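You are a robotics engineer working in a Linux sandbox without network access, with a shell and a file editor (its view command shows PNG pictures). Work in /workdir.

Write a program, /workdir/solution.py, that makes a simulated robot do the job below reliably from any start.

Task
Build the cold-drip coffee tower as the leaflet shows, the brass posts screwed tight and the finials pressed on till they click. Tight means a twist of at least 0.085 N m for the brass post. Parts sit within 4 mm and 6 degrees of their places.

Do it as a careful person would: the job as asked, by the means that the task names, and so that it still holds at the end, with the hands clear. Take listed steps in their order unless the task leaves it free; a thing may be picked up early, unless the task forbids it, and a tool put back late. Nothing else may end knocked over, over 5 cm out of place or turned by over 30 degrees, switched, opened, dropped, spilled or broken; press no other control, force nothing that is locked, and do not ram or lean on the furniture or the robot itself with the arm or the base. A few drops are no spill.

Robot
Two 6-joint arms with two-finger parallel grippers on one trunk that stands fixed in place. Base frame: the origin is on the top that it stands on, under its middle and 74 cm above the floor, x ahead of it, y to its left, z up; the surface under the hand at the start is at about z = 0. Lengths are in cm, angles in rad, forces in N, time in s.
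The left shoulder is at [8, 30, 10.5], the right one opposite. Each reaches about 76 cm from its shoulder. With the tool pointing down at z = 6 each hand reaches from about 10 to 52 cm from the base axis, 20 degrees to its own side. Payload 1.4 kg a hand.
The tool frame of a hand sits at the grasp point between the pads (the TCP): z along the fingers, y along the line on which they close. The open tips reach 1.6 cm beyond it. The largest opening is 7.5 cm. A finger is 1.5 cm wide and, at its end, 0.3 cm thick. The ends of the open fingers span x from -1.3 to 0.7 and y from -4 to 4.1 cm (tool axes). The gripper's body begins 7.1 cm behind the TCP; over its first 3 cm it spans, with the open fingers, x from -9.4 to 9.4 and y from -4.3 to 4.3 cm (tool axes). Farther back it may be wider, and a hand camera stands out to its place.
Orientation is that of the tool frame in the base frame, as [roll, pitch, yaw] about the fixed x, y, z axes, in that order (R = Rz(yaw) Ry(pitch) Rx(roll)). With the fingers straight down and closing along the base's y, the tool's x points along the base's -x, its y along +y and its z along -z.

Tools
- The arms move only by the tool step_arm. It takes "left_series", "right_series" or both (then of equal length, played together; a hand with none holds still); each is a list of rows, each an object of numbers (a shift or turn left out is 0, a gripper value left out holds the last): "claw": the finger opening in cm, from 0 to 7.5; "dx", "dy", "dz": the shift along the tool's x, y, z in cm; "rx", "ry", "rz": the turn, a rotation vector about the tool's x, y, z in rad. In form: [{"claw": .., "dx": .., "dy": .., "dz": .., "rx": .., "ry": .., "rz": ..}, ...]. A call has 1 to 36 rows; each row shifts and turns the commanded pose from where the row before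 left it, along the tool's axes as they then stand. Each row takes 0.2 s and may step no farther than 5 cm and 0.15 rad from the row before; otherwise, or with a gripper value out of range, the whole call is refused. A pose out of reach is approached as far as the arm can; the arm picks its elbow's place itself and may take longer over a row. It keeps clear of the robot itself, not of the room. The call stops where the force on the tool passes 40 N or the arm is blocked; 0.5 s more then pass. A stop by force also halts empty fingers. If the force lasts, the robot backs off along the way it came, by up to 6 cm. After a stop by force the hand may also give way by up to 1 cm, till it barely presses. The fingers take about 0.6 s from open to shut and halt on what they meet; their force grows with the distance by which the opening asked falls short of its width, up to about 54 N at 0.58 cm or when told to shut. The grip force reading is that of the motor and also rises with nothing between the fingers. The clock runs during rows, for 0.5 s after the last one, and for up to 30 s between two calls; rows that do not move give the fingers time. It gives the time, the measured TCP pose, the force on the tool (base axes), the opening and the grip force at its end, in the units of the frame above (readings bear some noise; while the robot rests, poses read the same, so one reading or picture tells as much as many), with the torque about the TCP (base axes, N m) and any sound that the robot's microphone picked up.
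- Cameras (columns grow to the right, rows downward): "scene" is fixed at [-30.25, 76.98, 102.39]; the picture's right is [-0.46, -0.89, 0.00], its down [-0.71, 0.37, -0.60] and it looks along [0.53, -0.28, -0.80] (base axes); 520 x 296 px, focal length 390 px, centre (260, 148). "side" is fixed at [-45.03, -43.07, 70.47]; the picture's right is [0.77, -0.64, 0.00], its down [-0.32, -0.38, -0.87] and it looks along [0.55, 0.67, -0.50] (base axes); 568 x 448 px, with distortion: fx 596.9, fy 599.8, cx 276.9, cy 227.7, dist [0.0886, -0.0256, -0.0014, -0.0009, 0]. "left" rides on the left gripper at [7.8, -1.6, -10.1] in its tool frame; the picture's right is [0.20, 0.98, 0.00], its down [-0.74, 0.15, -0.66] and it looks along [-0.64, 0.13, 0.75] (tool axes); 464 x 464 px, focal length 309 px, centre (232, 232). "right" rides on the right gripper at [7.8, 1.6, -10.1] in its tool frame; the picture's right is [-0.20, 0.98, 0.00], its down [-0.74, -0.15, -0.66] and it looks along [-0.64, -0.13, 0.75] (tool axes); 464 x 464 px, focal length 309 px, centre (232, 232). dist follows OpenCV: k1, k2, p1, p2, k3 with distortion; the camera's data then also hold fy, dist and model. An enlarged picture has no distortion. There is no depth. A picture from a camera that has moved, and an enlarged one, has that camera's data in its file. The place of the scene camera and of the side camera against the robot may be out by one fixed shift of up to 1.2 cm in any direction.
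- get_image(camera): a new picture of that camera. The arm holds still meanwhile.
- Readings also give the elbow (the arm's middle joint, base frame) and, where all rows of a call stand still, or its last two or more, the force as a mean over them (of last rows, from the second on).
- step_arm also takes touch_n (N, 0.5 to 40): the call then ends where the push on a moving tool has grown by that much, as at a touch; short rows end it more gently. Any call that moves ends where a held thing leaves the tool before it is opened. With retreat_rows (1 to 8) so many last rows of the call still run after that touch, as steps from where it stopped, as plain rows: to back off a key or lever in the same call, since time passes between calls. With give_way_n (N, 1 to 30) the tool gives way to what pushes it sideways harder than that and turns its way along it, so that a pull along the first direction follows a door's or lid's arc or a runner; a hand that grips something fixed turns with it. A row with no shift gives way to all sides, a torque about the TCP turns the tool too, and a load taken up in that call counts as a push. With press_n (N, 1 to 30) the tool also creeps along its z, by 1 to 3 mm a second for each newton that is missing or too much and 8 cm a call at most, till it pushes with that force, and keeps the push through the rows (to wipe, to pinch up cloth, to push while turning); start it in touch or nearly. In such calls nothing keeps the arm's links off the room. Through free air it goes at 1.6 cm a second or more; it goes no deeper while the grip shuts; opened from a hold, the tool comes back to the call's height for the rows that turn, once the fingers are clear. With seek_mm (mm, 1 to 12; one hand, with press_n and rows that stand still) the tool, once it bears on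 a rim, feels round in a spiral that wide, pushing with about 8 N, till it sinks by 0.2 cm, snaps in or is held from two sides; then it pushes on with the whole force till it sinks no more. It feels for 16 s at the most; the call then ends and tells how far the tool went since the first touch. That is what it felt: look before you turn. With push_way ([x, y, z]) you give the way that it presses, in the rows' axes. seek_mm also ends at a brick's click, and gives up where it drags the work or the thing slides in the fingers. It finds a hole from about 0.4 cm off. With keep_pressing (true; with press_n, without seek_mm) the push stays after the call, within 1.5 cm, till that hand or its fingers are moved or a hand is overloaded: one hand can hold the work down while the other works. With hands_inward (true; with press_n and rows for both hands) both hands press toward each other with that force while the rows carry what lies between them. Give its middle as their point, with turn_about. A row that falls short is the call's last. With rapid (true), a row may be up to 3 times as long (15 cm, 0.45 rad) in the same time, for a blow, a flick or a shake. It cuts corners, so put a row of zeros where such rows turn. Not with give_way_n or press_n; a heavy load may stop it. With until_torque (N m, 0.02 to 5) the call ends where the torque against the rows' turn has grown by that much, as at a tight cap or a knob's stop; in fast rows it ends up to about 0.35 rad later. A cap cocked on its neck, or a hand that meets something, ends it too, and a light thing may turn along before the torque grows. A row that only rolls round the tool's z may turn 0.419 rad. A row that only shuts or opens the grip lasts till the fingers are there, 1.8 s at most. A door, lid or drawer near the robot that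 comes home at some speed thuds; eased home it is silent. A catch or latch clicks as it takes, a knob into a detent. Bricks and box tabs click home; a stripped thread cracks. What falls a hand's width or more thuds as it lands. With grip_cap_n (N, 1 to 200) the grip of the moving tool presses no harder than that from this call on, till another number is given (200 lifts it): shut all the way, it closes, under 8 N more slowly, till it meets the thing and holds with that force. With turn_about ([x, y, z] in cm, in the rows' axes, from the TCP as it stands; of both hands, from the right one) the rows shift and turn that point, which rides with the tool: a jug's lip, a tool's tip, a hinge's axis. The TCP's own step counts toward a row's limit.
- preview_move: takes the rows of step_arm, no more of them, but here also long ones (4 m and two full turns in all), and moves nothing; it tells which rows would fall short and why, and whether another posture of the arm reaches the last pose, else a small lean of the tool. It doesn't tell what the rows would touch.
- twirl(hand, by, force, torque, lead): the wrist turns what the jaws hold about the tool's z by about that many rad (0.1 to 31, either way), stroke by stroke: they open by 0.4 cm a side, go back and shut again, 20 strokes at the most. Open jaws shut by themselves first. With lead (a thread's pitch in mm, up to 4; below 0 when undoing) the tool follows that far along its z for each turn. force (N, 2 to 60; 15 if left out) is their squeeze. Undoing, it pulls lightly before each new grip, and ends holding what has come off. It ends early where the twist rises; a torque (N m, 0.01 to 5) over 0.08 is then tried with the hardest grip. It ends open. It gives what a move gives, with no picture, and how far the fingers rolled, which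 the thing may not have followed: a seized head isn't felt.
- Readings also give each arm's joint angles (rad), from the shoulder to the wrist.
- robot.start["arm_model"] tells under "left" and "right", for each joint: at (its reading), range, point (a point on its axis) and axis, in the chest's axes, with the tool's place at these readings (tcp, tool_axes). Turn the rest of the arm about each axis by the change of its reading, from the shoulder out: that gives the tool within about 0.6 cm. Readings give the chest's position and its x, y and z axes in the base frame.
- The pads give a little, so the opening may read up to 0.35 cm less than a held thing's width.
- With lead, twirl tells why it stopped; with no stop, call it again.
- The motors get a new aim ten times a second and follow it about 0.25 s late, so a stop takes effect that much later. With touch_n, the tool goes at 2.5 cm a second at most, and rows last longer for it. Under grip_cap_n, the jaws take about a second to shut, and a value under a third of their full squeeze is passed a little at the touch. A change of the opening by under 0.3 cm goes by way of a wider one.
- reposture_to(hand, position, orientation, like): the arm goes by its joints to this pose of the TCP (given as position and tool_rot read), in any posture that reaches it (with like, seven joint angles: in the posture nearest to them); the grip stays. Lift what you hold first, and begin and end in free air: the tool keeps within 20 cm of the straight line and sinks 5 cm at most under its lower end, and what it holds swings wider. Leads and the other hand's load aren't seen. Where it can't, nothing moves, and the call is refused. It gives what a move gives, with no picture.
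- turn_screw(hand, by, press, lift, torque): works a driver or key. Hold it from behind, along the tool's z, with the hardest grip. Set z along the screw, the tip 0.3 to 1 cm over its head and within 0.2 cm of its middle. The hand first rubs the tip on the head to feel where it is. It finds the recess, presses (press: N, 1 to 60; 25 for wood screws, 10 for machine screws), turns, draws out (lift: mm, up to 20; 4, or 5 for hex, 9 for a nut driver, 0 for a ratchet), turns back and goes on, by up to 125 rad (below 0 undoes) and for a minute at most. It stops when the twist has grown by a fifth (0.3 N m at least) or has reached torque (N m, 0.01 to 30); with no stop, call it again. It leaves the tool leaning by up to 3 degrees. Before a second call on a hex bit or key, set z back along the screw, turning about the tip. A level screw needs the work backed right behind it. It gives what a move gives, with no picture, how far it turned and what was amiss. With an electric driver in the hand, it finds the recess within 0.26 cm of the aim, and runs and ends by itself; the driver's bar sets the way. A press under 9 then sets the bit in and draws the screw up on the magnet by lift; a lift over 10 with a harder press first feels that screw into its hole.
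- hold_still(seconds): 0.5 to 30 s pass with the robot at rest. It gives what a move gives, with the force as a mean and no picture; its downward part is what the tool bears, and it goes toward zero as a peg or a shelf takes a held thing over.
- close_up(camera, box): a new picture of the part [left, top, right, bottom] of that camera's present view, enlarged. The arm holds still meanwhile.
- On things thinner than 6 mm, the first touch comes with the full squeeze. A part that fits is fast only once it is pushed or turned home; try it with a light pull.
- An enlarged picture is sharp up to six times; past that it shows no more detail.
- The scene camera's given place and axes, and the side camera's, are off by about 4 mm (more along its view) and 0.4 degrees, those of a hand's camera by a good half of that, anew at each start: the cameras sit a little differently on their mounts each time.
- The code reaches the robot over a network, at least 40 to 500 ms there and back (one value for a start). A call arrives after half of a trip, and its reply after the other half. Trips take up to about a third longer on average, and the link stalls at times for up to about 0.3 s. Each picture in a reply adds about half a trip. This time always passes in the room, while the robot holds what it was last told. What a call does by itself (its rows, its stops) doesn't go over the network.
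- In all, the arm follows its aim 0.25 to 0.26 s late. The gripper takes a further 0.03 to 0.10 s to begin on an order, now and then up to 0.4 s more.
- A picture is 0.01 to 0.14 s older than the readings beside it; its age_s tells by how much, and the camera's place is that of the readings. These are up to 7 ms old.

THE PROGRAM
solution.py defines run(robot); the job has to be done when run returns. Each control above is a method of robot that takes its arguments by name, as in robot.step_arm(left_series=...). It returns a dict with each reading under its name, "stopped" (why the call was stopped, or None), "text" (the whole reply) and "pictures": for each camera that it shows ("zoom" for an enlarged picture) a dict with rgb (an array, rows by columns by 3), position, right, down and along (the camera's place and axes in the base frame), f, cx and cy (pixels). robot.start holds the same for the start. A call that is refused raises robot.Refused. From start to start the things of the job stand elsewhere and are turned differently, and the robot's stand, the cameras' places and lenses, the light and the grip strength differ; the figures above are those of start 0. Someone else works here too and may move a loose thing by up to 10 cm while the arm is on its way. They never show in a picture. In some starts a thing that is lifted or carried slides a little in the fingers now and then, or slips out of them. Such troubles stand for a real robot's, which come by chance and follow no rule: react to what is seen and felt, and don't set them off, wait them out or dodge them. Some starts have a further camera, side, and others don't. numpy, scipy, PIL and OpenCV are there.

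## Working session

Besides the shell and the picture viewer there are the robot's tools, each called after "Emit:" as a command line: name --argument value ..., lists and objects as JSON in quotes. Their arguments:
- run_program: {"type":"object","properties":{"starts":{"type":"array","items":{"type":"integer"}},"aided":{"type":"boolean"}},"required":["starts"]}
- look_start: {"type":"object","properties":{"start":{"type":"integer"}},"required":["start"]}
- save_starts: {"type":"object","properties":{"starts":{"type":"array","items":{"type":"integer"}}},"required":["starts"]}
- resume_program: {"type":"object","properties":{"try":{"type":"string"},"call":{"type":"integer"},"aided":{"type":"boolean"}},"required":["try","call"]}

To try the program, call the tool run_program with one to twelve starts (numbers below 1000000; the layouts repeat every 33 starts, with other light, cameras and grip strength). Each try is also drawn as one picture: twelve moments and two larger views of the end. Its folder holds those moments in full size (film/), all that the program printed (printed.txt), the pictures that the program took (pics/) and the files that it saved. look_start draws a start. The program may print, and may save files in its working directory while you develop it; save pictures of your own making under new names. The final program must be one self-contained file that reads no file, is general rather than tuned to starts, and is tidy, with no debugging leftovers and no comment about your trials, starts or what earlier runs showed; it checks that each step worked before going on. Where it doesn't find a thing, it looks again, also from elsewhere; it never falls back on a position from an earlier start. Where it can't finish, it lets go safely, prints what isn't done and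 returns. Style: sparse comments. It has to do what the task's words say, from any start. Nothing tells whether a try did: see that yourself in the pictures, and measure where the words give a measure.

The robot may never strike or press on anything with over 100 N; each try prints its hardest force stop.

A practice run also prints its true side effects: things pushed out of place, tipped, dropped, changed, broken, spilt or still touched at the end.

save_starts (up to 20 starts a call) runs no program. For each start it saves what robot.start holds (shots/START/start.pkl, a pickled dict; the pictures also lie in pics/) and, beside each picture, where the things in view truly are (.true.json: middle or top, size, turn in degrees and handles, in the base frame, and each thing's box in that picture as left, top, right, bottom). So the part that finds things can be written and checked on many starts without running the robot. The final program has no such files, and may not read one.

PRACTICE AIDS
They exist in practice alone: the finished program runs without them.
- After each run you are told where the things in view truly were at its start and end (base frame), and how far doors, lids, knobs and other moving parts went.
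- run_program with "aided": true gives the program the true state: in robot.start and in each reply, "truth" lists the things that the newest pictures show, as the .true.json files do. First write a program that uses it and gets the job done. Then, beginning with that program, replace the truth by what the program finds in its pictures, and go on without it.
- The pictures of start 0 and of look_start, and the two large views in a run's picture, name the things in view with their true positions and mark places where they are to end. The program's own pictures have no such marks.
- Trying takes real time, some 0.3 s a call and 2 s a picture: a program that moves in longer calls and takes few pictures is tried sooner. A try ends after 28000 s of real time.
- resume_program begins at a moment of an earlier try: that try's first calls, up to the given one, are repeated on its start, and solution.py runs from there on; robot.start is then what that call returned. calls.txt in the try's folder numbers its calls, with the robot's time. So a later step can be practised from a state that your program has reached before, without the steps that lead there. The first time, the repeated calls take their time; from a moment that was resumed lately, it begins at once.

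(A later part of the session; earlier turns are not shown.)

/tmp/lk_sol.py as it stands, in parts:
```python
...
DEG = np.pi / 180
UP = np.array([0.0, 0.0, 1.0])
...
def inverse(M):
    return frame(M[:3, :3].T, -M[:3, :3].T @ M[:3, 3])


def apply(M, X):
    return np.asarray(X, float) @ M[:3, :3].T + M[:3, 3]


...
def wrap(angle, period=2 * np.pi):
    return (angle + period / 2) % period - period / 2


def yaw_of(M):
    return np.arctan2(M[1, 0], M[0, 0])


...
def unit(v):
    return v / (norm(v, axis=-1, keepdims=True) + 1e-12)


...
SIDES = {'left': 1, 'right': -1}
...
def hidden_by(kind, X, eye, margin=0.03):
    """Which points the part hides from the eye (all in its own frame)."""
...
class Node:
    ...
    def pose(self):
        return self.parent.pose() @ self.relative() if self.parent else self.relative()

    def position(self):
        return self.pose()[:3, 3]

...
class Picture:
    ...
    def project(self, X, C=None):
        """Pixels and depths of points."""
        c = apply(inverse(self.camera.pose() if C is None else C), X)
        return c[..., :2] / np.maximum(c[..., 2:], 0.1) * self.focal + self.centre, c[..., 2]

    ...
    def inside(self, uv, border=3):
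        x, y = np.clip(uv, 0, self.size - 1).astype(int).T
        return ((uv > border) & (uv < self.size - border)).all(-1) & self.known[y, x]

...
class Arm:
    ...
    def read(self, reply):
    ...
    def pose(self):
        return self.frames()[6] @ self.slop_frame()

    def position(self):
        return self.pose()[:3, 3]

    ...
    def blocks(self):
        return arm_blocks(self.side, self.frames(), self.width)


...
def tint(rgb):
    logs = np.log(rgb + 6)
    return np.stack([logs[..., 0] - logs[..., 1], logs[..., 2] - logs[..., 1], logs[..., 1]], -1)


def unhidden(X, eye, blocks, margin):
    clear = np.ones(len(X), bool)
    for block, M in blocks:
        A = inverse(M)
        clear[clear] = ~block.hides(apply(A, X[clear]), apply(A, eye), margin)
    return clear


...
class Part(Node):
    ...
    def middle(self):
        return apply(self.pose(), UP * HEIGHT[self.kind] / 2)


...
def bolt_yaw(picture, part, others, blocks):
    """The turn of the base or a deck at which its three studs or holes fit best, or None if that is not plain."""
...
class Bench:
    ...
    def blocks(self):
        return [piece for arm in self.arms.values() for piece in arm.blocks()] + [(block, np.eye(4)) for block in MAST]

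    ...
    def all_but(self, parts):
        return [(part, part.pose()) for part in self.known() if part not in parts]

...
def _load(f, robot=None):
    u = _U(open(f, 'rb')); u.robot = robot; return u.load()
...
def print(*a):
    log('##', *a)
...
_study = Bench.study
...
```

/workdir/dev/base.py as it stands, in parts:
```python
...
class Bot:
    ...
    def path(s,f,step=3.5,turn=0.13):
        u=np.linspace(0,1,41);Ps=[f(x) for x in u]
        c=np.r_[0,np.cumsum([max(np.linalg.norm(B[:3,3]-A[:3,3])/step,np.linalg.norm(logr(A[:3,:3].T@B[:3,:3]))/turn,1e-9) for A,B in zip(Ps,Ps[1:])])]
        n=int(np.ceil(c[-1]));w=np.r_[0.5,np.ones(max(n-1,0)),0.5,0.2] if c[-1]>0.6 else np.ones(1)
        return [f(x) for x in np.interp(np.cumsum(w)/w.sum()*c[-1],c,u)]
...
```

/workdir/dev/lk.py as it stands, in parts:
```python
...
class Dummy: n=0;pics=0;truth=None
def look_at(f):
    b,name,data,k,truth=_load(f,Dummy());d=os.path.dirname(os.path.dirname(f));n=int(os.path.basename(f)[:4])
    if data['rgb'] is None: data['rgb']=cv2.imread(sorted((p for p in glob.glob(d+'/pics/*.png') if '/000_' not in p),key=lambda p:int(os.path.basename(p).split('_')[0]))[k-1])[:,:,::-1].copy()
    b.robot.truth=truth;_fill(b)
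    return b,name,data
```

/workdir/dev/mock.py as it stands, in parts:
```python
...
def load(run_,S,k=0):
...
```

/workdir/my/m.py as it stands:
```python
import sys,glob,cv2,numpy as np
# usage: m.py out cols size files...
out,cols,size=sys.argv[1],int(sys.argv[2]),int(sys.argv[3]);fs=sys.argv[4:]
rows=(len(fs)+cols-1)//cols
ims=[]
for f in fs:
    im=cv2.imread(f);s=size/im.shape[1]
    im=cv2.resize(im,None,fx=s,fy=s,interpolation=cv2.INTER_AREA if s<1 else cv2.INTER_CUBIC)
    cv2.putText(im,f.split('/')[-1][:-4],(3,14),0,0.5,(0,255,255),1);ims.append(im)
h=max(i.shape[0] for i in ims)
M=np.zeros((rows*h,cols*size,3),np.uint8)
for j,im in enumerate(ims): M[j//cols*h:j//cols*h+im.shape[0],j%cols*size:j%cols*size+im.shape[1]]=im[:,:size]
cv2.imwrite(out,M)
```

View /workdir/my/a113.jpg

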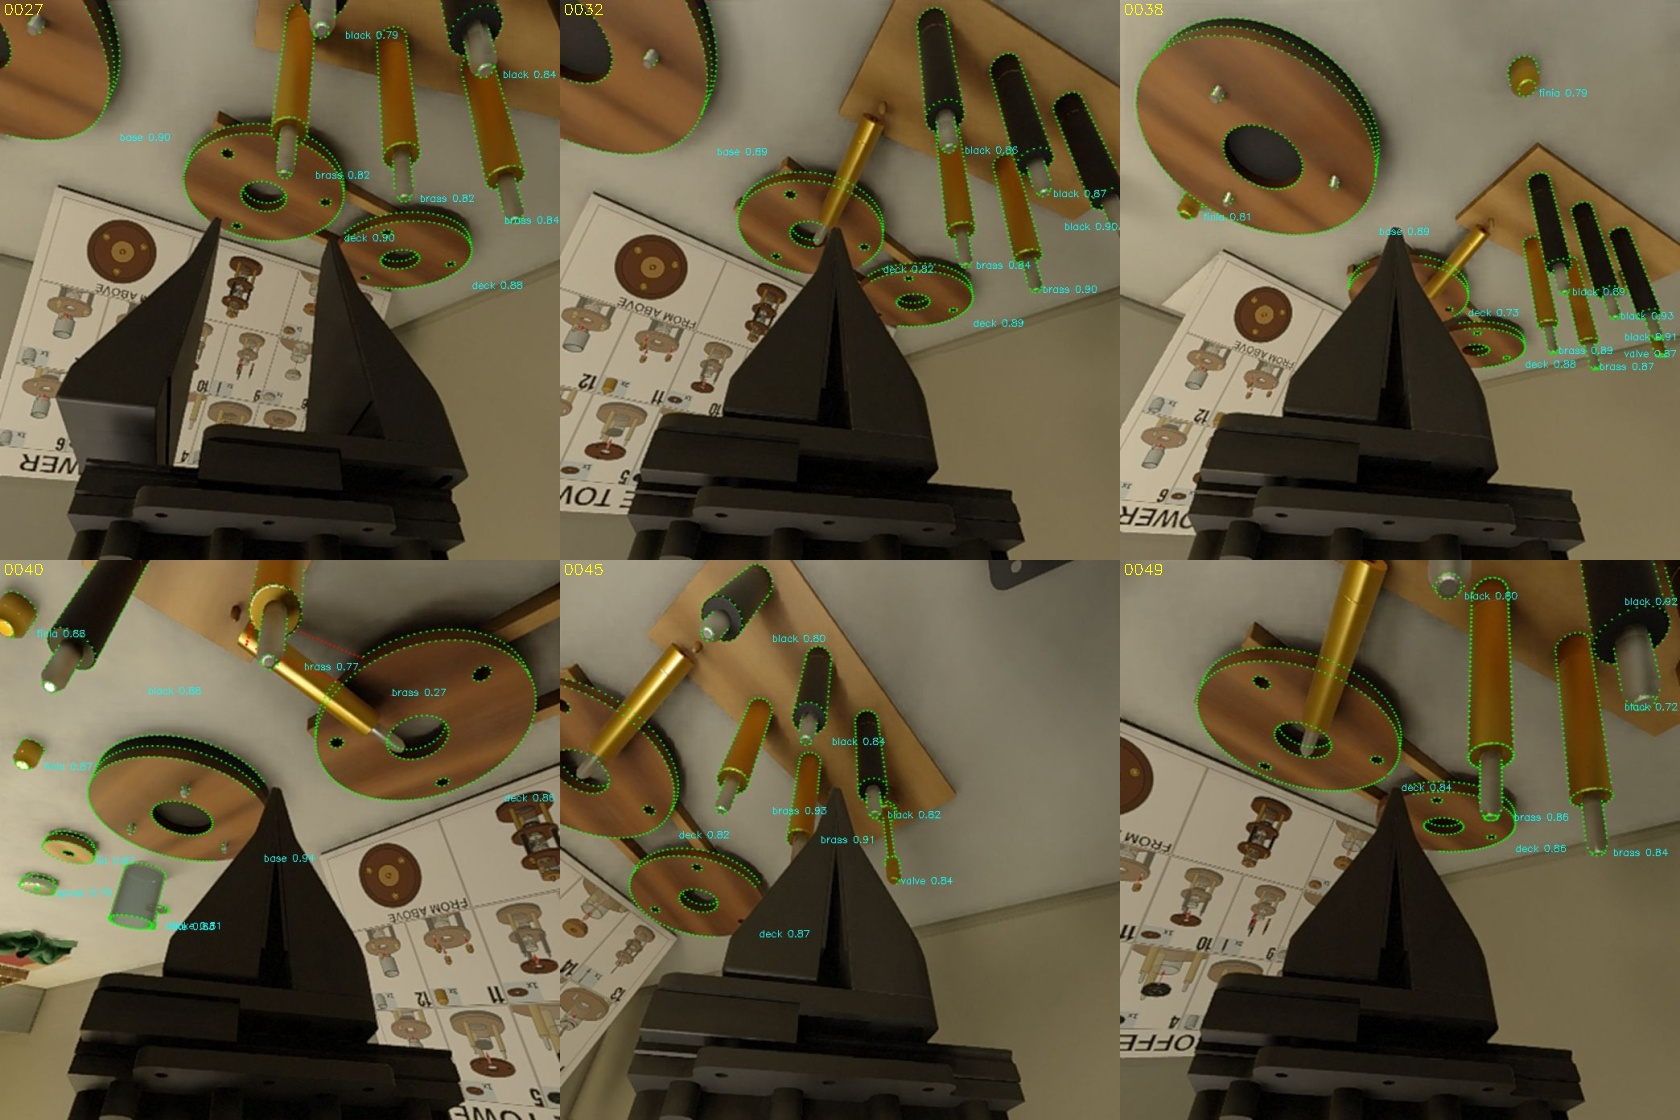

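```bash
cd /workdir; sed -n '/^STEP 4/,$p' data/033/110/log.txt | grep -v "step [lr]" | head -40 | cut -c1-260; grep -B6 -A3 "out of reach" data/033/110/log.txt | cut -c1-420 | head -30
```

```text
STEP 4 collar call 251 t 625.5 cpu 33
 > carry Place(collar [ 19.3  -30.37   0.  ]) Place(collar [ 36.42 -13.     7.94])
 > plan Place(collar [ 19.3  -30.37   0.  ]) Place(collar [ 36.42 -13.     7.94])
 < plan [St(r collar h-36 lean10 cost1.0 at [ 19.3  -30.37   0.  ]) .. St(r collar h0 lean10 cost2.8 at [ 36.42 -13.     7.94])]  cpu1.7
 > take St(r collar h-36 lean10 cost1.0 at [ 19.3  -30.37   0.  ])
   253 look right f309 cpu0.2 baseB:0.96/6 collaL:0.81/100 lidL:0.71/10 spreaL:0.68/75 finiaL:0.87/100 finiaL:0.89/100 
   255 look right WARY
   256 t639 hold r n0  {'seconds': 3} [19.07, -30.54, 4.79] F [-0.1, 0.8, 0.7] Tz -0.04 w 7.52 0.1  
   257 look right f309 cpu0.3 finiaL:0.97/31 finiaL:0.87/100 collaL:0.06/100 
 > lose Part(collar [ 19.28 -30.42   0.  ] tilt 0.7)
## the collar is not where it was; trying again
 > peek   
   260 look right f309 cpu0.4 baseB:0.84/25 lidL:0.73/70 beakeB:0.87/30 narroL:0.75/34 spreaL:0.73/40 finiaL:0.88/100 finiaL:0.86/100 brassB:0.87/100 MISSING collar
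 > peek   
   262 look right f309 cpu0.3 baseB:0.94/6 lidL:0.76/89 filteL:0.73/100 finiaL:0.81/100 finiaL:0.88/100 brassB:0.87/9 MISSING collar
 > peek   
   264 look left f309 cpu0.5 baseB:0.90/46 lidL:0.85/70 beakeB:0.67/52 narroL:0.71/95 wideL:0.69/100 spreaL:0.70/100 filteL:0.74/45 finiaL:0.90/100 finiaL:0.91/100 brassB:0.91/31 brassB:0.87/89 MISSING collar
 > peek   
   266 look right f309 cpu0.3 spreaL:0.78/100 finiaL:0.81/100 MISSING collar
   267 look side f904 cpu0.4 baseB:0.85/37 deckL:0.85/12 lidL:0.79/100 beakeB:0.85/67 filteL:0.74/82 finiaL:0.91/100 brassB:0.89/96 brassB:0.76/90 brassB:0.91/61 MISSING collar
 > peek   
   269 look left f309 cpu0.5 baseB:0.91/56 beakeB:0.70/53 narroL:0.67/100 wideL:0.70/100 spreaL:0.60/100 filteL:0.80/20 finiaL:0.86/88 finiaL:0.93/100 finiaL:0.92/100 brassB:0.82/25 brassB:0.78/100 brassB:0.91/68 blackL:0.88/44 MISSING collar
 > peek   
   271 look left f309 cpu0.4 baseB:0.91/43 lidL:0.74/63 beakeB:0.71/25 wideL:0.69/100 spreaL:0.72/100 finiaL:0.94/100 finiaL:0.86/100 brassB:0.93/16 brassB:0.88/100 blackL:0.82/60 MISSING collar
 > peek   
   273 look left f309 cpu0.3 wideL:0.71/100 finiaL:0.89/94 finiaL:0.90/100 finiaL:0.91/100 MISSING collar
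 > peek   
   275 look right f309 cpu0.3 lidL:0.81/28 spreaL:0.82/100 finiaL:0.85/100 MISSING collar
 > peek   
   277 look right f309 cpu0.2 spreaL:0.72/48 MISSING collar
 > peek   
   279 look left f309 cpu0.5 baseB:0.89/40 lidL:0.83/100 beakeB:0.68/34 narroL:0.71/41 wideL:0.70/100 spreaL:0.69/100 filteL:0.63/74 finiaL:0.93/100 finiaL:0.91/100 finiaL:0.92/100 brassB:0.83/100 MISSING collar
 > peek   
   281 look left f309 cpu0.5 baseB:0.88/77 lidL:0.75/100 beakeB:0.73/50 wideL:0.77/100 filteL:0.62/46 finiaL:0.92/100 finiaL:0.92/100 finiaL:0.90/100 brassB:0.81/74 brassB:0.77/100 brassB:0.89/42 blackL:0.87/64 MISSING collar
 > peek   
   283 look right f309 cpu0.2 spreaL:0.65/100 MISSING collar
 > peek   
   285 look left f309 cpu0.3 deckL:0.87/19 MISSING collar
   286 look side f905 cpu0.4 baseB:0.88/86 deckL:0.84/12 lidL:0.80/100 beakeB:0.86/73 wideL:0.62/100 spreaL:0.54/15 filteL:0.68/35 finiaL:0.89/100 finiaL:0.92/100 finiaL:0.89/100 brassB:0.88/98 brassB:0.78/100 brassB:0.87/100 blackL:0.86/100 blackL:0.88/100 bl
 > peek   
   212 look right f309 cpu0.1 beakeL:0.81/100 narroL:0.65/75 
   213 t568 step r n5   [51.5, -18.35, 8.15] F [6.7, 1.9, 0.8] Tz -0.05 w 7.48 0.0  
   214 t570 step r n2   [51.89, -18.31, 8.54] F [-6.8, -1.3, -1.7] Tz -0.04 w 7.48 0.2  
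   215 t572 step r n1 claw 0.0 {'grip_cap_n': 25} [51.8, -18.32, 8.41] F [6.5, 1.8, 4.6] Tz -0.04 w 5.44 21.2  
   216 t574 step r n7   [52.04, -17.93, 18.05] F [-7.1, -2.3, -5.2] Tz 0.05 w 5.44 22.0  
 > set_down St(r beaker h-0 lean10 cost2.3 at [ 36.51 -13.02   1.26])
   217 t578 step r n15   [36.5, -11.2, 24.45] F [3.2, 2.3, 1.7] Tz 0.01 w 5.44 21.5  right hand out of reach, approached as far as the arm can: row 14 (row 14: joint 4 at its end (1 is at the shoulder); short by 0.7 cm and 0.035 rad)
## the right arm was stopped: out of reach; trying again
 > set_down St(r beaker h-0 lean10 cost2.4 at [ 36.51 -13.02   1.26])
   218 t580 step r n1   [35.11, -11.91, 23.65] F [3.3, 1.0, 0.3] Tz 0.02 w 5.44 22.3  
   219 look right f309 cpu0.3 baseB:0.94/28 deckL:0.91/58 lidL:0.79/96 beakeH:0.86/89 narroL:0.69/54 filteL:0.70/100 brassB:0.80/57 brassB:0.82/81 
```

```bash
cd /workdir; grep SURVEY data/033/138/log.txt | rev | cut -c1-12 | rev; sed -n '/^STEP 0/,/does not go in/p' data/033/138/log.txt | grep -v "step [lr]" | head -60 | cut -c1-200
```

```text
STEP 0 brass call 16 t 26.8 cpu 7
 > carry Place(brass [29.51 53.85  0.79]) Place(brass [42.11 36.32  2.72])
 > plan Place(brass [29.51 53.85  0.79]) Place(brass [42.11 36.32  2.72])
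 < plan [St(l brass h24 lean22 cost0.5 at [29.51 53.85  0.79]) .. St(l brass h8 lean22 cost0.5 at [42.11 36.32  2.72])]  cpu1.8
 > take St(l brass h24 lean22 cost0.5 at [29.51 53.85  0.79])
   19 look left f309 cpu0.3 baseB:0.86/14 deckL:0.93/87 deckL:0.91/73 brassL:0.80/93 brassL:0.86/100 brassL:0.86/100 blackL:0.84/37 blackL:0.82/81 blackL:0.89/71 valveL:0.93/78 
 > set_down St(l brass h8 lean22 cost0.5 at [42.1  36.35  2.72])
   24 look left f309 cpu0.4 baseB:0.94/24 deckL:0.91/57 narroL:0.75/47 spreaL:0.88/100 brassH:0.92/65 
   27 look left f772 cpu0.3 baseB:0.93/22 narroL:0.76/18 brassH:0.85/31 
   29 look left f772 cpu0.3 baseB:0.92/21 narroL:0.76/17 brassH:0.86/31 
 < line_up None off [-0.06 -0.07  1.22] h 1.22 tilt 0.2 cpu0.7
 < lower  off [-0.14 -0.05  0.7 ] h 0.83 tilt 0.2 cpu0.0
 < twist None off [ 0.08 -0.03  0.75] h 0.78 tilt 0.5 cpu0.0
 < lower  off [ 0.05 -0.02  0.65] h 0.83 tilt 0.6 cpu0.0
   35 look left f309 cpu0.3 baseB:0.94/37 deckL:0.91/48 narroL:0.88/20 spreaL:0.77/100 brassH:0.89/63 
   37 look left f772 cpu0.3 baseB:0.91/22 narroL:0.79/17 brassH:0.84/31 
   39 look left f772 cpu0.3 baseB:0.89/23 narroL:0.80/17 brassH:0.83/31 
 < line_up None off [ 0.04 -0.07  1.36] h 1.36 tilt 0.1 cpu0.6
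 < lower  off [-0.17  0.03  0.69] h 0.92 tilt 0.1 cpu0.0
 < twist None off [-0.    0.18  0.79] h 0.86 tilt 0.6 cpu0.0
 < lower  off [0.01 0.14 0.69] h 0.91 tilt 0.6 cpu0.0
   46 look left f309 cpu0.3 baseB:0.94/37 deckL:0.91/50 narroL:0.89/21 spreaL:0.79/100 brassH:0.88/63 
   48 look left f772 cpu0.3 baseB:0.89/22 narroL:0.81/17 brassH:0.83/31 
   50 look left f772 cpu0.3 baseB:0.89/23 narroL:0.81/18 brassH:0.83/32 
 < line_up None off [0.1  0.02 1.3 ] h 1.30 tilt 0.1 cpu0.6
 < lower  off [ 0.04 -0.02  0.68] h 0.92 tilt 0.2 cpu0.0
 < twist None off [ 0.23 -0.    0.77] h 0.84 tilt 0.6 cpu0.0
 < lower  off [ 0.23 -0.01  0.65] h 0.86 tilt 0.7 cpu0.0
   57 look left f309 cpu0.3 baseB:0.95/36 deckL:0.90/47 narroL:0.88/22 spreaL:0.79/100 brassH:0.89/70 
   59 look left f772 cpu0.3 baseB:0.96/20 narroL:0.80/16 brassH:0.83/31 
   61 look left f772 cpu0.3 baseB:0.93/21 narroL:0.75/17 brassH:0.83/32 
   63 look left f772 cpu0.3 baseB:0.92/21 narroL:0.82/18 brassH:0.83/31 
 < line_up None off [-0.21  0.01  1.2 ] h 1.20 tilt 0.2 cpu0.9
 < lower  off [-0.3  -0.05  0.72] h 0.86 tilt 0.1 cpu0.0
 < twist None off [-0.11  0.05  0.79] h 0.80 tilt 0.4 cpu0.0
 < lower  off [-0.14  0.03  0.71] h 0.86 tilt 0.4 cpu0.0
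   68 look left f309 cpu0.3 baseB:0.97/38 deckL:0.91/51 narroL:0.91/21 spreaL:0.78/100 brassH:0.88/64 
   70 look left f772 cpu0.3 baseB:0.91/21 narroL:0.78/18 brassH:0.82/32 
   72 look left f772 cpu0.3 baseB:0.88/23 narroL:0.81/18 brassH:0.83/32 
 < line_up None off [0.03 0.19 1.34] h 1.34 tilt 0.1 cpu0.6
 < lower  off [-0.11  0.1   0.7 ] h 0.83 tilt 0.1 cpu0.0
 < twist None off [0.15 0.16 0.79] h 0.82 tilt 0.5 cpu0.0
 < lower  off [0.17 0.09 0.78] h 0.93 tilt 0.6 cpu0.0
   78 look left f309 cpu0.3 baseB:0.96/36 deckL:0.91/49 narroL:0.83/27 spreaL:0.79/100 brassH:0.89/74 
   80 look left f772 cpu0.3 baseB:0.92/22 narroL:0.83/17 brassH:0.81/32 
   82 look left f776 cpu0.3 baseB:0.89/21 narroL:0.81/17 brassH:0.81/32 
 < line_up None off [ 0.06 -0.18  1.28] h 1.28 tilt 0.1 cpu0.6
 < lower  off [-0.01 -0.08  0.73] h 0.85 tilt 0.2 cpu0.0
 < twist None off [ 0.18 -0.01  0.82] h 0.82 tilt 0.3 cpu0.0
 < lower  off [ 0.17 -0.13  0.75] h 0.88 tilt 0.3 cpu0.0
   88 look left f309 cpu0.3 baseB:0.95/36 deckL:0.91/48 narroL:0.87/22 spreaL:0.78/100 brassH:0.89/72 
   90 look left f772 cpu0.3 baseB:0.87/23 narroL:0.81/17 brassH:0.82/31 
   92 look left f772 cpu0.3 baseB:0.87/23 narroL:0.83/17 brassH:0.83/32 
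   94 look left f772 cpu0.3 baseB:0.86/23 narroL:0.81/17 brassH:0.82/32 
 < line_up None off [0.21 0.03 1.27] h 1.27 tilt 0.2 cpu0.9
 < lower  off [0.25 0.02 0.67] h 0.86 tilt 0.2 cpu0.0
 < twist None off [0.43 0.09 0.85] h 0.85 tilt 0.4 cpu0.0
 < lower  off [0.4  0.08 0.71] h 0.91 tilt 0.5 cpu0.0
   101 look left f309 cpu0.3 baseB:0.94/35 deckL:0.90/46 narroL:0.80/31 spreaL:0.79/100 brassH:0.86/66 
   103 look left f776 cpu0.3 baseB:0.96/21 narroL:0.74/18 brassH:0.81/32 bash: rev: command not found
bash: rev: command not found
```

```bash
cd /workdir; python my/m.py my/a138.jpg 3 560 data/033/138/views/00{24,29,35,59}.jpg data/033/110/views/0{253,257}.jpg; awk '/^STEP 1 /{exit} /twist|^##|> set_down|confirm|> take/{print}' data/033/138/log.txt | cut -c1-120 | awk '/twist/{printf "%s ", $0; next}{print}' | sed 's/ < twist None off//g; s/tilt [0-9.]* cpu0.0//g' | cut -c1-400; grep -A12 ^END data/033/138/log.txt | head; cat runs/033_start138/printed.txt | head
```

```text
 > take St(l brass h24 lean22 cost0.5 at [29.51 53.85  0.79])
 > set_down St(l brass h8 lean22 cost0.5 at [42.1  36.35  2.72])
 [ 0.08 -0.03  0.75] h 0.78   [-0.    0.18  0.79] h 0.86   [ 0.23 -0.    0.77] h 0.84   [-0.11  0.05  0.79] h 0.80   [0.15 0.16 0.79] h 0.82   [ 0.18 -0.01  0.82] h 0.82   [0.43 0.09 0.85] h 0.85   [-0.19 -0.09  0.77] h 0.81  ## the brass does not go in; trying again
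 > set_down St(l brass h2 lean23 cost0.6 at [42.1  36.4   2.77])
 [0.19 0.11 0.79] h 0.79   [0.2  0.07 0.84] h 0.84   [0.31 0.04 0.8 ] h 0.80   [0.04 0.02 0.81] h 0.81   [0.21 0.17 0.79] h 0.79   [ 0.2  -0.05  0.81] h 0.81   [0.41 0.08 0.79] h 0.79   [-0.18 -0.04  0.81] h 0.81  ## the brass does not go in; trying again
 > set_down St(l brass h32 lean25 cost0.6 at [42.17 36.41  2.78])
 [0.25 0.04 0.82] h 0.84   [0.24 0.04 0.85] h 0.89   [0.45 0.11 0.87] h 0.87   [ 0.13 -0.12  0.86] h 0.86   [0.11 0.14 0.85] h 0.89   [0.32 0.02 0.86] h 0.94   [0.37 0.24 0.87] h 0.88   [-0.17 -0.03  0.83] h 0.90  ## the brass does not go in; trying again
 > set_down St(l brass h-76 lean26 cost0.6 at [11.6 -7.2  0. ])
## the brass has to be taken anew; trying again
 > take St(l brass h-88 lean34 cost0.7 at [11.6 -7.2  0. ])
 > set_down St(l brass h-4 lean34 cost0.6 at [42.24 36.7   2.78])
 [ 0.33 -0.07  0.86] h 0.86   [ 0.35 -0.01  0.89] h 0.89   [0.51 0.1  0.86] h 0.86   [0.2  0.13 0.81] h 0.81   [0.49 0.24 0.82] h 0.82   [0.46 0.04 0.83] h 0.83   [0.81 0.1  0.86] h 0.86   [0.06 0.39 0.82] h 0.82  ## the brass does not go in; trying again
 > set_down St(l brass h32 lean52 cost0.7 at [42.2  36.59  2.79])
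 [0.5  0.05 0.97] h 0.97   [0.46 0.15 0.93] h 0.93   [0.42 0.24 0.9 ] h 0.90   [0.05 0.19 0.91] h 0.91   [0.26 0.36 0.92] h 0.92   [ 0.66 -0.36  0.73] h 0.73   > confirm left Part(brass [42.07 36.62  2.8 ] tilt 0.4) Place(brass [42.07 36.62  2.8 ])
## the brass does not sit in its place; trying again
 > take St(l brass h-10 lean16 cost0.7 at [42.69 36.12  2.32])
 > set_down St(l brass h14 lean17 cost0.6 at [42.13 36.67  2.79])
 [0.05 0.04 0.81] h 0.84   [ 0.18 -0.05  0.78] h 0.83   [0.37 0.06 0.82] h 0.82   [-0.03 -0.01  0.82] h 0.82   [0.15 0.25 0.83] h 0.83   [ 0.23 -0.03  0.81] h 0.85   [0.4  0.13 0.79] h 0.83   [-0.24  0.06  0.78] h 0.82  ## the brass does not go in; trying again
 > set_down St(l brass h-124 lean17 cost0.8 at [11.6 -7.2  0. ])
## the brass has to be taken anew; trying again
 > take St(l brass h-99 lean28 cost0.7 at [11.6 -7.2  0. ])
 > set_down St(l brass h20 lean28 cost0.6 at [42.18 36.71  2.8 ])
 [ 0.17 -0.01  0.82] h 0.83   [0.09 0.03 0.82] h 0.82   [0.21 0.08 0.79] h 0.79   [0.01 0.02 0.79] h 0.86   [0.05 0.16 0.8 ] h 0.86   [ 0.27 -0.04  0.78] h 0.82   [0.54 0.15 0.84] h 0.87   [-0.12 -0.03  0.89] h 0.93  ## the brass does not go in; trying again
 > set_down St(l brass h8 lean32 cost0.6 at [42.2 36.7  2.8])
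 [0.28 0.02 0.83] h 0.83   [0.25 0.16 0.87] h 0.87   [0.49 0.01 0.86] h 0.86   [0.35 0.21 0.82] h 0.84   [0.42 0.16 0.9 ] h 0.90   [ 0.6  -0.18  0.87] h 0.87   [ 0.81 -0.03  0.87] h 0.87   [0.15 0.32 0.85] h 0.85   > confirm left Part(brass [42.21 36.67  2.8 ] tilt 0.4) Place(brass [42.21 36.67  2.8 ])
 < confirm None miss [-0.    0.34 -0.07] tilt 1.3 cpu0.2
END 16 calls 1301 t 2520.0 cpu 163
File "solution.py", line 2382, in f
    if s.n > CFG['calls'] or s.pics > CFG['pics'] or time.process_time() - _T0[0] > CFG['cpu']: raise KeyError('dev cap')
                                                                                                ^^^^^^^^^^^^^^^^^^^^^^^^^
KeyError: 'dev cap'

steps 16 calls 1301 pics 354 cpu 163
```

View /workdir/my/a138.jpg

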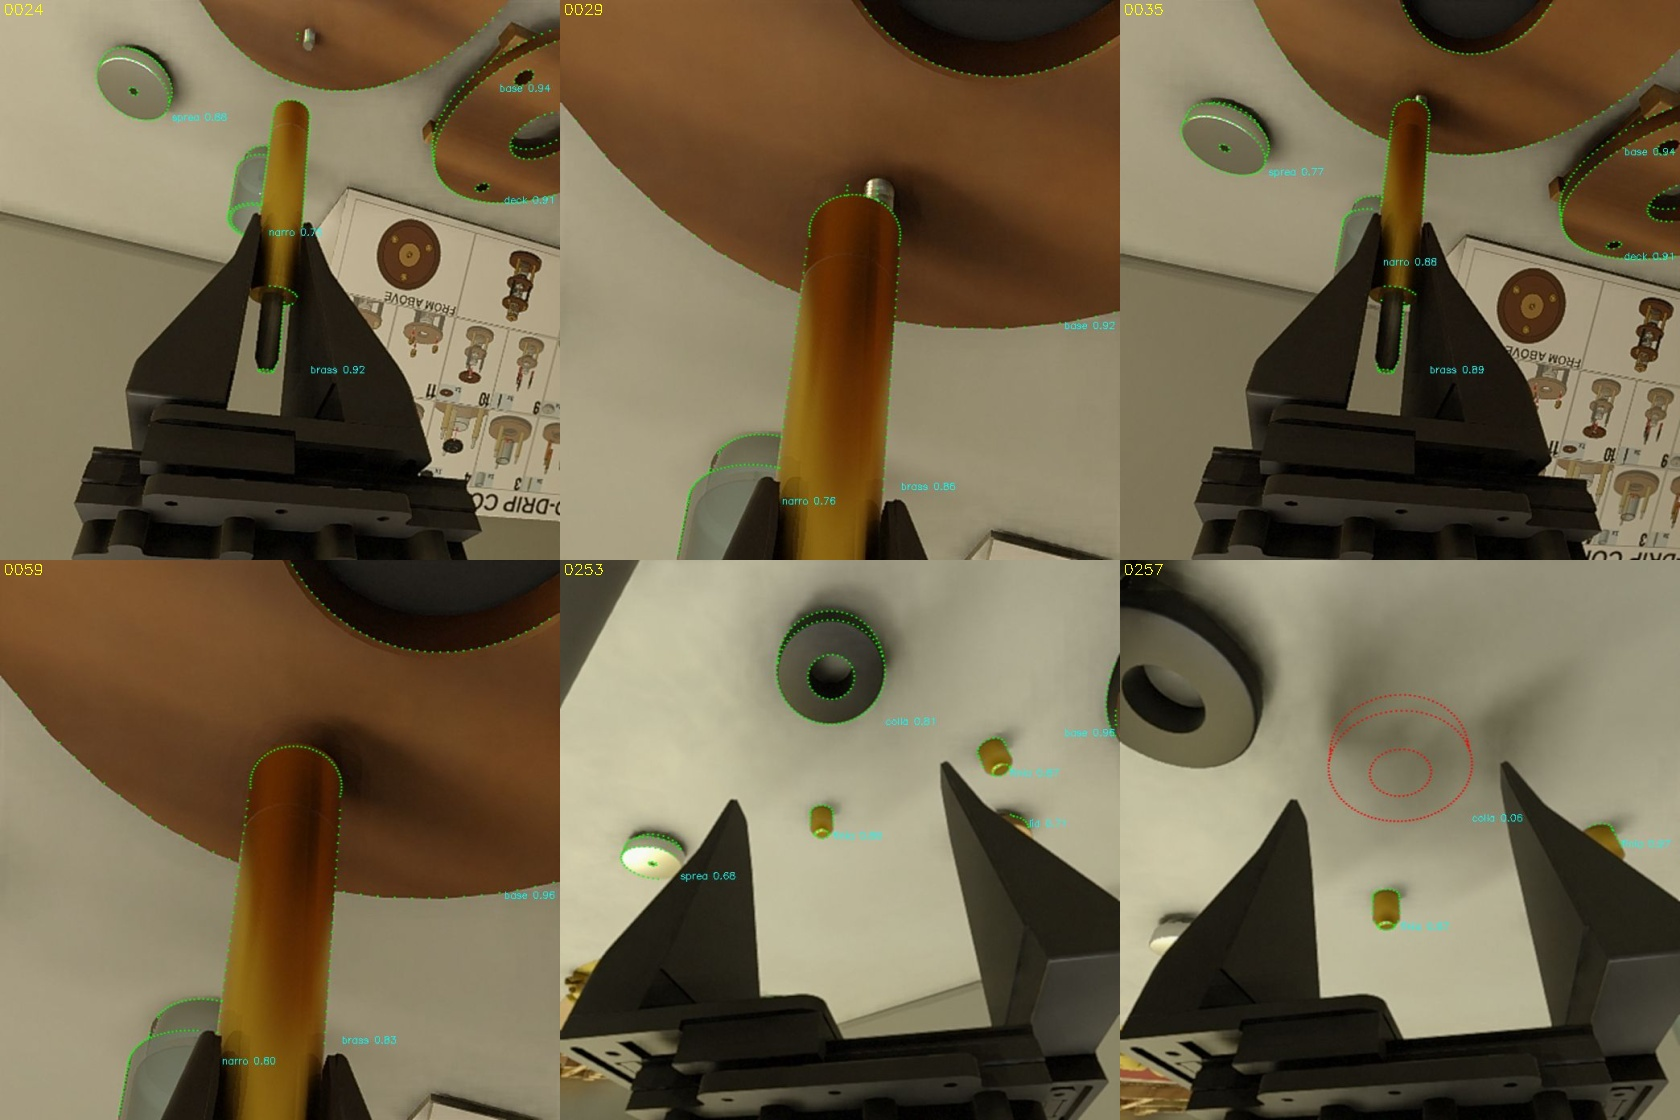

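```bash
cd /workdir; export OMP_NUM_THREADS=1; python - <<'E'
exec(open('dev/lk.py').read())
for f in sorted(glob.glob('data/033/138/looks/*.pkl'))[:14]+sorted(glob.glob('data/033/138/looks/*.pkl'))[250::30]:
    b,name,data=look_at(f)
    P=b.est.P[b.base.block,b.base.block]
    pic=Picture(b.cameras[name],data)
    y=None
    if b.base.state!='missing':
        y=bolt_yaw(pic,b.base,b.all_but([b.base]),b.blocks())
    print(f[-8:],name,b.base.state,'yaw %.1f +-%.1f'%(wrap(yaw_of(b.base.pose()),120*DEG)/DEG,P[5,5]**.5/DEG),'sharp %.3f'%b.base.sharpest,'coarse %.3f'%(norm(b.base.middle()-pic.camera.position())/pic.focal[0]),None if y is None else '%.1f'%(wrap(y,120*DEG)/DEG))
E
ls data/033/110/views | sed -n '60,100p' | tr '\n' ' '; ls runs/033_start110/film
```

```text
0006.pkl scene missing yaw 0.0 +-57.3 sharp inf coarse 0.121 None
0007.pkl left loose yaw -3.1 +-0.7 sharp 0.138 coarse 0.092 None
0008.pkl right loose yaw -3.6 +-0.5 sharp 0.094 coarse 0.227 None
0010.pkl left loose yaw -3.6 +-0.5 sharp 0.094 coarse 0.101 None
0012.pkl right loose yaw -3.9 +-0.5 sharp 0.094 coarse 0.180 None
0014.pkl left loose yaw -3.9 +-0.4 sharp 0.094 coarse 0.082 None
0016.pkl right loose yaw -3.9 +-0.4 sharp 0.094 coarse 0.177 3.0
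0019.pkl left built yaw -3.9 +-0.4 sharp 0.094 coarse 0.097 None
0024.pkl left built yaw -3.9 +-0.4 sharp 0.094 coarse 0.076 None
0027.pkl left built yaw -4.1 +-0.3 sharp 0.094 coarse 0.024 None
0029.pkl left built yaw -3.9 +-0.2 sharp 0.094 coarse 0.024 None
0035.pkl left built yaw -3.9 +-0.2 sharp 0.094 coarse 0.057 None
0037.pkl left built yaw -3.9 +-0.2 sharp 0.094 coarse 0.024 None
0039.pkl left built yaw -3.9 +-0.2 sharp 0.094 coarse 0.024 None
0812.pkl left built yaw -3.6 +-0.2 sharp 0.094 coarse 0.018 None
1015.pkl left built yaw -0.4 +-0.2 sharp 0.094 coarse 0.026 None
1134.pkl left built yaw -0.4 +-0.3 sharp 0.094 coarse 0.101 None
1254.pkl left built yaw -0.5 +-0.3 sharp 0.094 coarse 0.078 None
0281.jpg 0283.jpg 0285.jpg 0286.jpg 0288.jpg 0290.jpg 0292.jpg 0294.jpg 0296.jpg 0297.jpg 0299.jpg 0301.jpg 0303.jpg 0305.jpg 0307.jpg 0308.jpg 0310.jpg 0312.jpg 0314.jpg 0316.jpg 0318.jpg 0319.jpg 0321.jpg 0324.jpg 0326.jpg 0328.jpg 0330.jpg 0332.jpg 0334.jpg 0335.jpg 0337.jpg 0339.jpg 0341.jpg 0343.jpg 0345.jpg 0347.jpg 0349.jpg 0351.jpg 0353.jpg 0354.jpg 0356.jpg 00_0s.png
01_59s.png
02_99s.png
03_174s.png
04_293s.png
05_463s.png
06_642s.png
07_886s.png
08_1095s.png
09_1351s.png
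10_1582s.png
11_1913s.png
```

```bash
cd /workdir; python my/m.py my/a110.jpg 4 420 data/033/110/views/0{260,262,266,275,277,283,264,269}.jpg data/033/138/views/00{10,12,14,16}.jpg
```

```text
(no output)
```

View /workdir/my/a110.jpg

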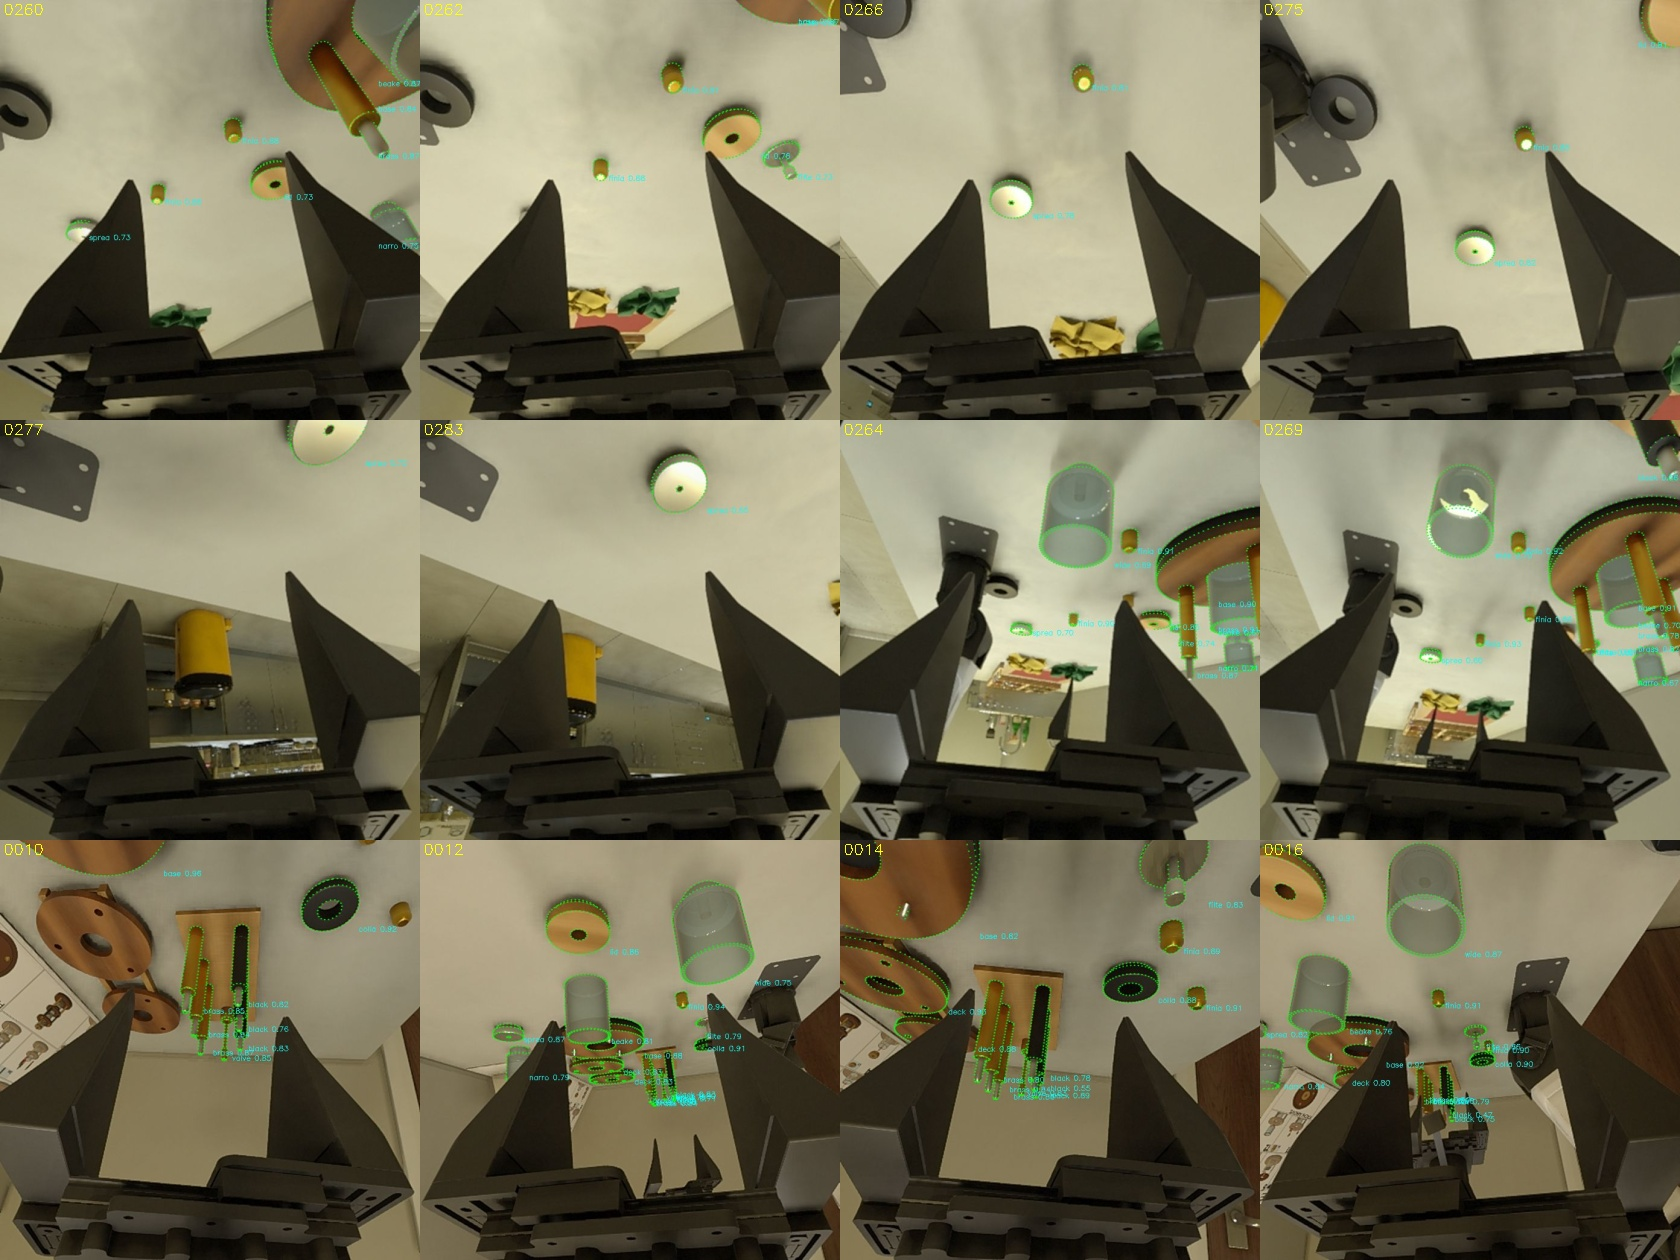

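```bash
cd /workdir; for d in runs/0{2,3}*_start*; do f=$d/log.txt; [ -f $f ] || continue; grep -q INJECT $f && continue; e=$(grep ^END $f | cut -d' ' -f2); grep -B3 "slipped out\|hangs by" $f | grep -E "lose Part|hangs" | sed "s|^|$(basename $d) end=$e |" | cut -c1-140; done; echo; ls -d runs/0{2,3}*_start* | wc -l; cat runs/031_start*/printed.txt | sort | uniq -c | sort -rn | head -20
```

```text
027_start33 end=19  > lose Part(brass [19.03 50.15  9.07] tilt 0.1)
027_start36 end=12  > lose Part(black [33.78 -7.58 18.47] tilt 0.4)
029_start46 end=19  > lose Part(deck [41.2  73.92  9.56] tilt 1.0)
029_start46 end=19  > lose Part(deck [41.25 74.24  9.54] tilt 0.8)
029_start46 end=19  > lose Part(finial [22.77 36.45 18.04] tilt 19.8)
029_start46 end=19  > lose Part(wide [13.06 18.18  9.16] tilt 0.3)
033_start113 end=1  > lose Part(brass [27.81 35.16  9.35] tilt 0.2)

59
      4 the left arm was stopped: out of reach; trying again
      2 the narrow is not where it was; trying again
      1 the lid slipped out of the fingers; trying again
      1 the lid has to be taken in another way; trying again
      1 the finial has to be taken in another way; trying again
      1 the finial has to be taken anew; trying again
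      1 the filter has to be taken in another way; trying again
      1 the deck slipped out of the fingers; trying again
      1 the brass slipped out of the fingers; trying again
      1 the brass post hangs by its pin; trying again
      1 the brass has to be taken anew; trying again
      1 the brass does not go in; trying again
      1 the black slipped out of the fingers; trying again
      1 the black is not where it was; trying again
      1 the beaker has to be taken anew; trying again
      1 the beaker does not go in; trying again
      1 no clear way for the right arm; trying again
```

```bash
cd /workdir; for r in $(ls runs | cut -d_ -f1 | sort -u | tail -16); do echo -n "$r: "; for d in runs/${r}_start*; do f=$d/log.txt; s=${d##*start}; if [ -f $f ]; then echo -n "$s($(grep ^END $f | cut -d' ' -f2)$(grep -q INJECT $f && echo i)$(grep -q 'slipped out' $f && echo s)$(grep -q 'not where it was' $f && echo m)) "; else echo -n "$s "; fi; done; echo; done; df -h /workdir | tail -1; du -sh runs data
```

```text
003: 1 
004: 0 
005: 0 
006: 0 
007: 0 14 26 
008: 0 
009: 0 1 11 12 2 3 4 5 6 7 8 9 
020: 0(6) 1(0) 3(6) 4(6) 
021: 0(6) 
027: 25(19) 26(19) 27(19) 31(19) 33(19s) 34(19m) 35(19) 36(12s) 37(19) 38(19) 39(19m) 40(19m) 
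028: 34(1) 35(1) 38(1) 41(1) 
029: 34(19m) 36(19) 44(19) 45(19) 46(19s) 47(19) 48(19) 50(19m) 51(19) 52(19m) 74(19) 75(19) 
030: 34() 
031: 100 101 102 103 104 105 106 107 120 122 123 99 
032: 0 
033: 108(19) 110(4m) 111(19) 112(19) 113(1s) 114(19) 115(19m) 116(6) 124(19) 133(19m) 138(16) 155(19) 
/dev/vda        252G   14G   68G  18% /
4.6G	runs
4.2G	data
```

```bash
cd /workdir; export OMP_NUM_THREADS=1; cat > dev/studs.py <<'E'
exec(open('dev/lk.py').read())
def profile(picture, part, others, blocks):
    M, C = part.pose(), picture.camera.pose()
    eye, turns = C[:3, 3], np.arange(0, 360, 1.0) * DEG
    feet = apply(M, 5.5 * np.c_[np.cos(turns), np.sin(turns), 0 * turns])
    across = unit(np.cross(UP, eye - feet))
    X = feet[:, None, None] + across[:, None, None] * np.array([-0.47, -0.16, 0, 0.16, 0.47])[:, None, None] + np.outer([2.6, 2.9, 3.2, 3.45], UP)
    shape = X.shape[:3]; X = X.reshape(-1, 3)
    uv = picture.project(X, C)[0]
    seen = picture.inside(uv) & unhidden(X, eye, blocks, 0.2)
    for other, N in others:
        if other is not part:
            seen &= ~hidden_by(other.kind, apply(inverse(N), X), apply(inverse(N), eye), -0.15)
    x, y = np.clip(uv, 0, picture.size - 1).astype(int).T
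    t = tint(picture.smooth[y, x])
    grey = (t[:, 1] - t[:, 0]).reshape(shape); seen = seen.reshape(shape).all(1)
    c = grey[:, 1:4].mean(1) - np.maximum(grey[:, 0], grey[:, 4])
    return ((c * seen).sum(1) / np.maximum(seen.sum(1), 2)).reshape(3, -1), (seen.sum(1) >= 2).reshape(3, -1)
rows=[]
for d in sorted(glob.glob('data/0[23][379]/*')):
    if not os.path.exists(d+'/ck06.pkl') or d.startswith('data/023'): continue
    b,steps,n=_load(d+'/ck06.pkl',Dummy()); yaw=yaw_of(b.base.pose())
    n1=_load(d+'/ck01.pkl',Dummy())[2]; out=[]
    for f in [f for f in sorted(glob.glob(d+'/looks/*.pkl')) if int(f[-8:-4])<n1][:12]:
        b,name,data=look_at(f)
        if b.base.state=='missing' or name not in SIDES: continue
        _study(b,name,data)
        pic=Picture(b.cameras[name],data)
        if not b.base.matched: continue
        c,seen=profile(pic,b.base,b.all_but([b.base]),b.blocks())
        s=c.sum(0); k=np.argmax(s); turn=wrap(k*DEG,120*DEG)
        err0=wrap(yaw_of(b.base.pose())-yaw,120*DEG)/DEG
        rival=s[np.abs(wrap(np.arange(120)*DEG-turn,120*DEG))>8*DEG].max()
        rows.append((d,f[-8:-4],norm(b.base.middle()-pic.camera.position())/pic.focal[0],seen[:,k].sum(),s[k],rival,err0,wrap(err0*DEG+turn,120*DEG)/DEG))
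pickle.dump(rows,open('/tmp/studs.pkl','wb'))
E
timeout 570 python dev/studs.py; python - <<'E'
import pickle,numpy as np
rows=pickle.load(open('/tmp/studs.pkl','rb'));A=np.array([r[2:] for r in rows]);print(len(A))
for lo,hi in ((0,.04),(.04,.08),(.08,.11),(.11,.15),(.15,.3)):
    m=(A[:,0]>=lo)&(A[:,0]<hi)
    for th in (0.1,0.2,0.3):
        g=m&(A[:,2]>th)&(A[:,2]>2*A[:,3])
        if g.any(): print(lo,hi,'th',th,'n',m.sum(),g.sum(),'bad',(abs(A[g,5])>2.5).sum(),'rms %.2f'%np.sqrt(np.mean(np.clip(A[g,5],-3,3)**2)),'before bad',(abs(A[g,4])>2.5).sum())
for r in rows:
    if r[4]>0.1 and r[4]>2*r[5] and (abs(r[7])>2.5 or abs(r[6])>2): print(r[:2],np.round(r[2:],2))
E
```

```text
230
0 0.04 th 0.1 n 15 1 bad 0 rms 0.40 before bad 0
0.04 0.08 th 0.1 n 29 22 bad 0 rms 0.45 before bad 1
0.04 0.08 th 0.2 n 29 22 bad 0 rms 0.45 before bad 1
0.04 0.08 th 0.3 n 29 22 bad 0 rms 0.45 before bad 1
0.08 0.11 th 0.1 n 87 67 bad 0 rms 0.89 before bad 3
0.08 0.11 th 0.2 n 87 67 bad 0 rms 0.89 before bad 3
0.08 0.11 th 0.3 n 87 67 bad 0 rms 0.89 before bad 3
0.11 0.15 th 0.1 n 47 41 bad 0 rms 0.56 before bad 1
0.11 0.15 th 0.2 n 47 41 bad 0 rms 0.56 before bad 1
0.11 0.15 th 0.3 n 47 41 bad 0 rms 0.56 before bad 1
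0.15 0.3 th 0.1 n 52 44 bad 0 rms 0.66 before bad 4
0.15 0.3 th 0.2 n 52 44 bad 0 rms 0.66 before bad 4
0.15 0.3 th 0.3 n 52 43 bad 0 rms 0.63 before bad 4
('data/029/47', '0018') [ 0.13  2.    1.8  -0.    2.32 -0.68]
('data/029/47', '0020') [ 0.17  3.    1.65  0.13  2.15 -0.85]
('data/029/74', '0007') [ 0.09  1.    0.46  0.02 -3.82 -0.82]
('data/029/74', '0012') [ 0.15  2.    1.51  0.02 -3.84  0.16]
('data/029/74', '0016') [ 0.2   2.    1.41  0.01 -3.66 -0.66]
('data/029/74', '0022') [ 0.12  1.    0.92  0.   -3.64  0.36]
('data/033/138', '0007') [ 0.09  1.    0.76  0.01 -3.15 -0.15]
('data/033/138', '0012') [ 0.18  2.    1.51  0.2  -3.46 -0.46]
('data/033/138', '0014') [ 0.08  1.    0.98  0.02 -3.51  0.49]
('data/033/138', '0016') [ 0.18  2.    1.66  0.01 -3.49  0.51]
('data/033/138', '0024') [ 0.08  1.    0.71  0.04 -3.64  0.36]
```

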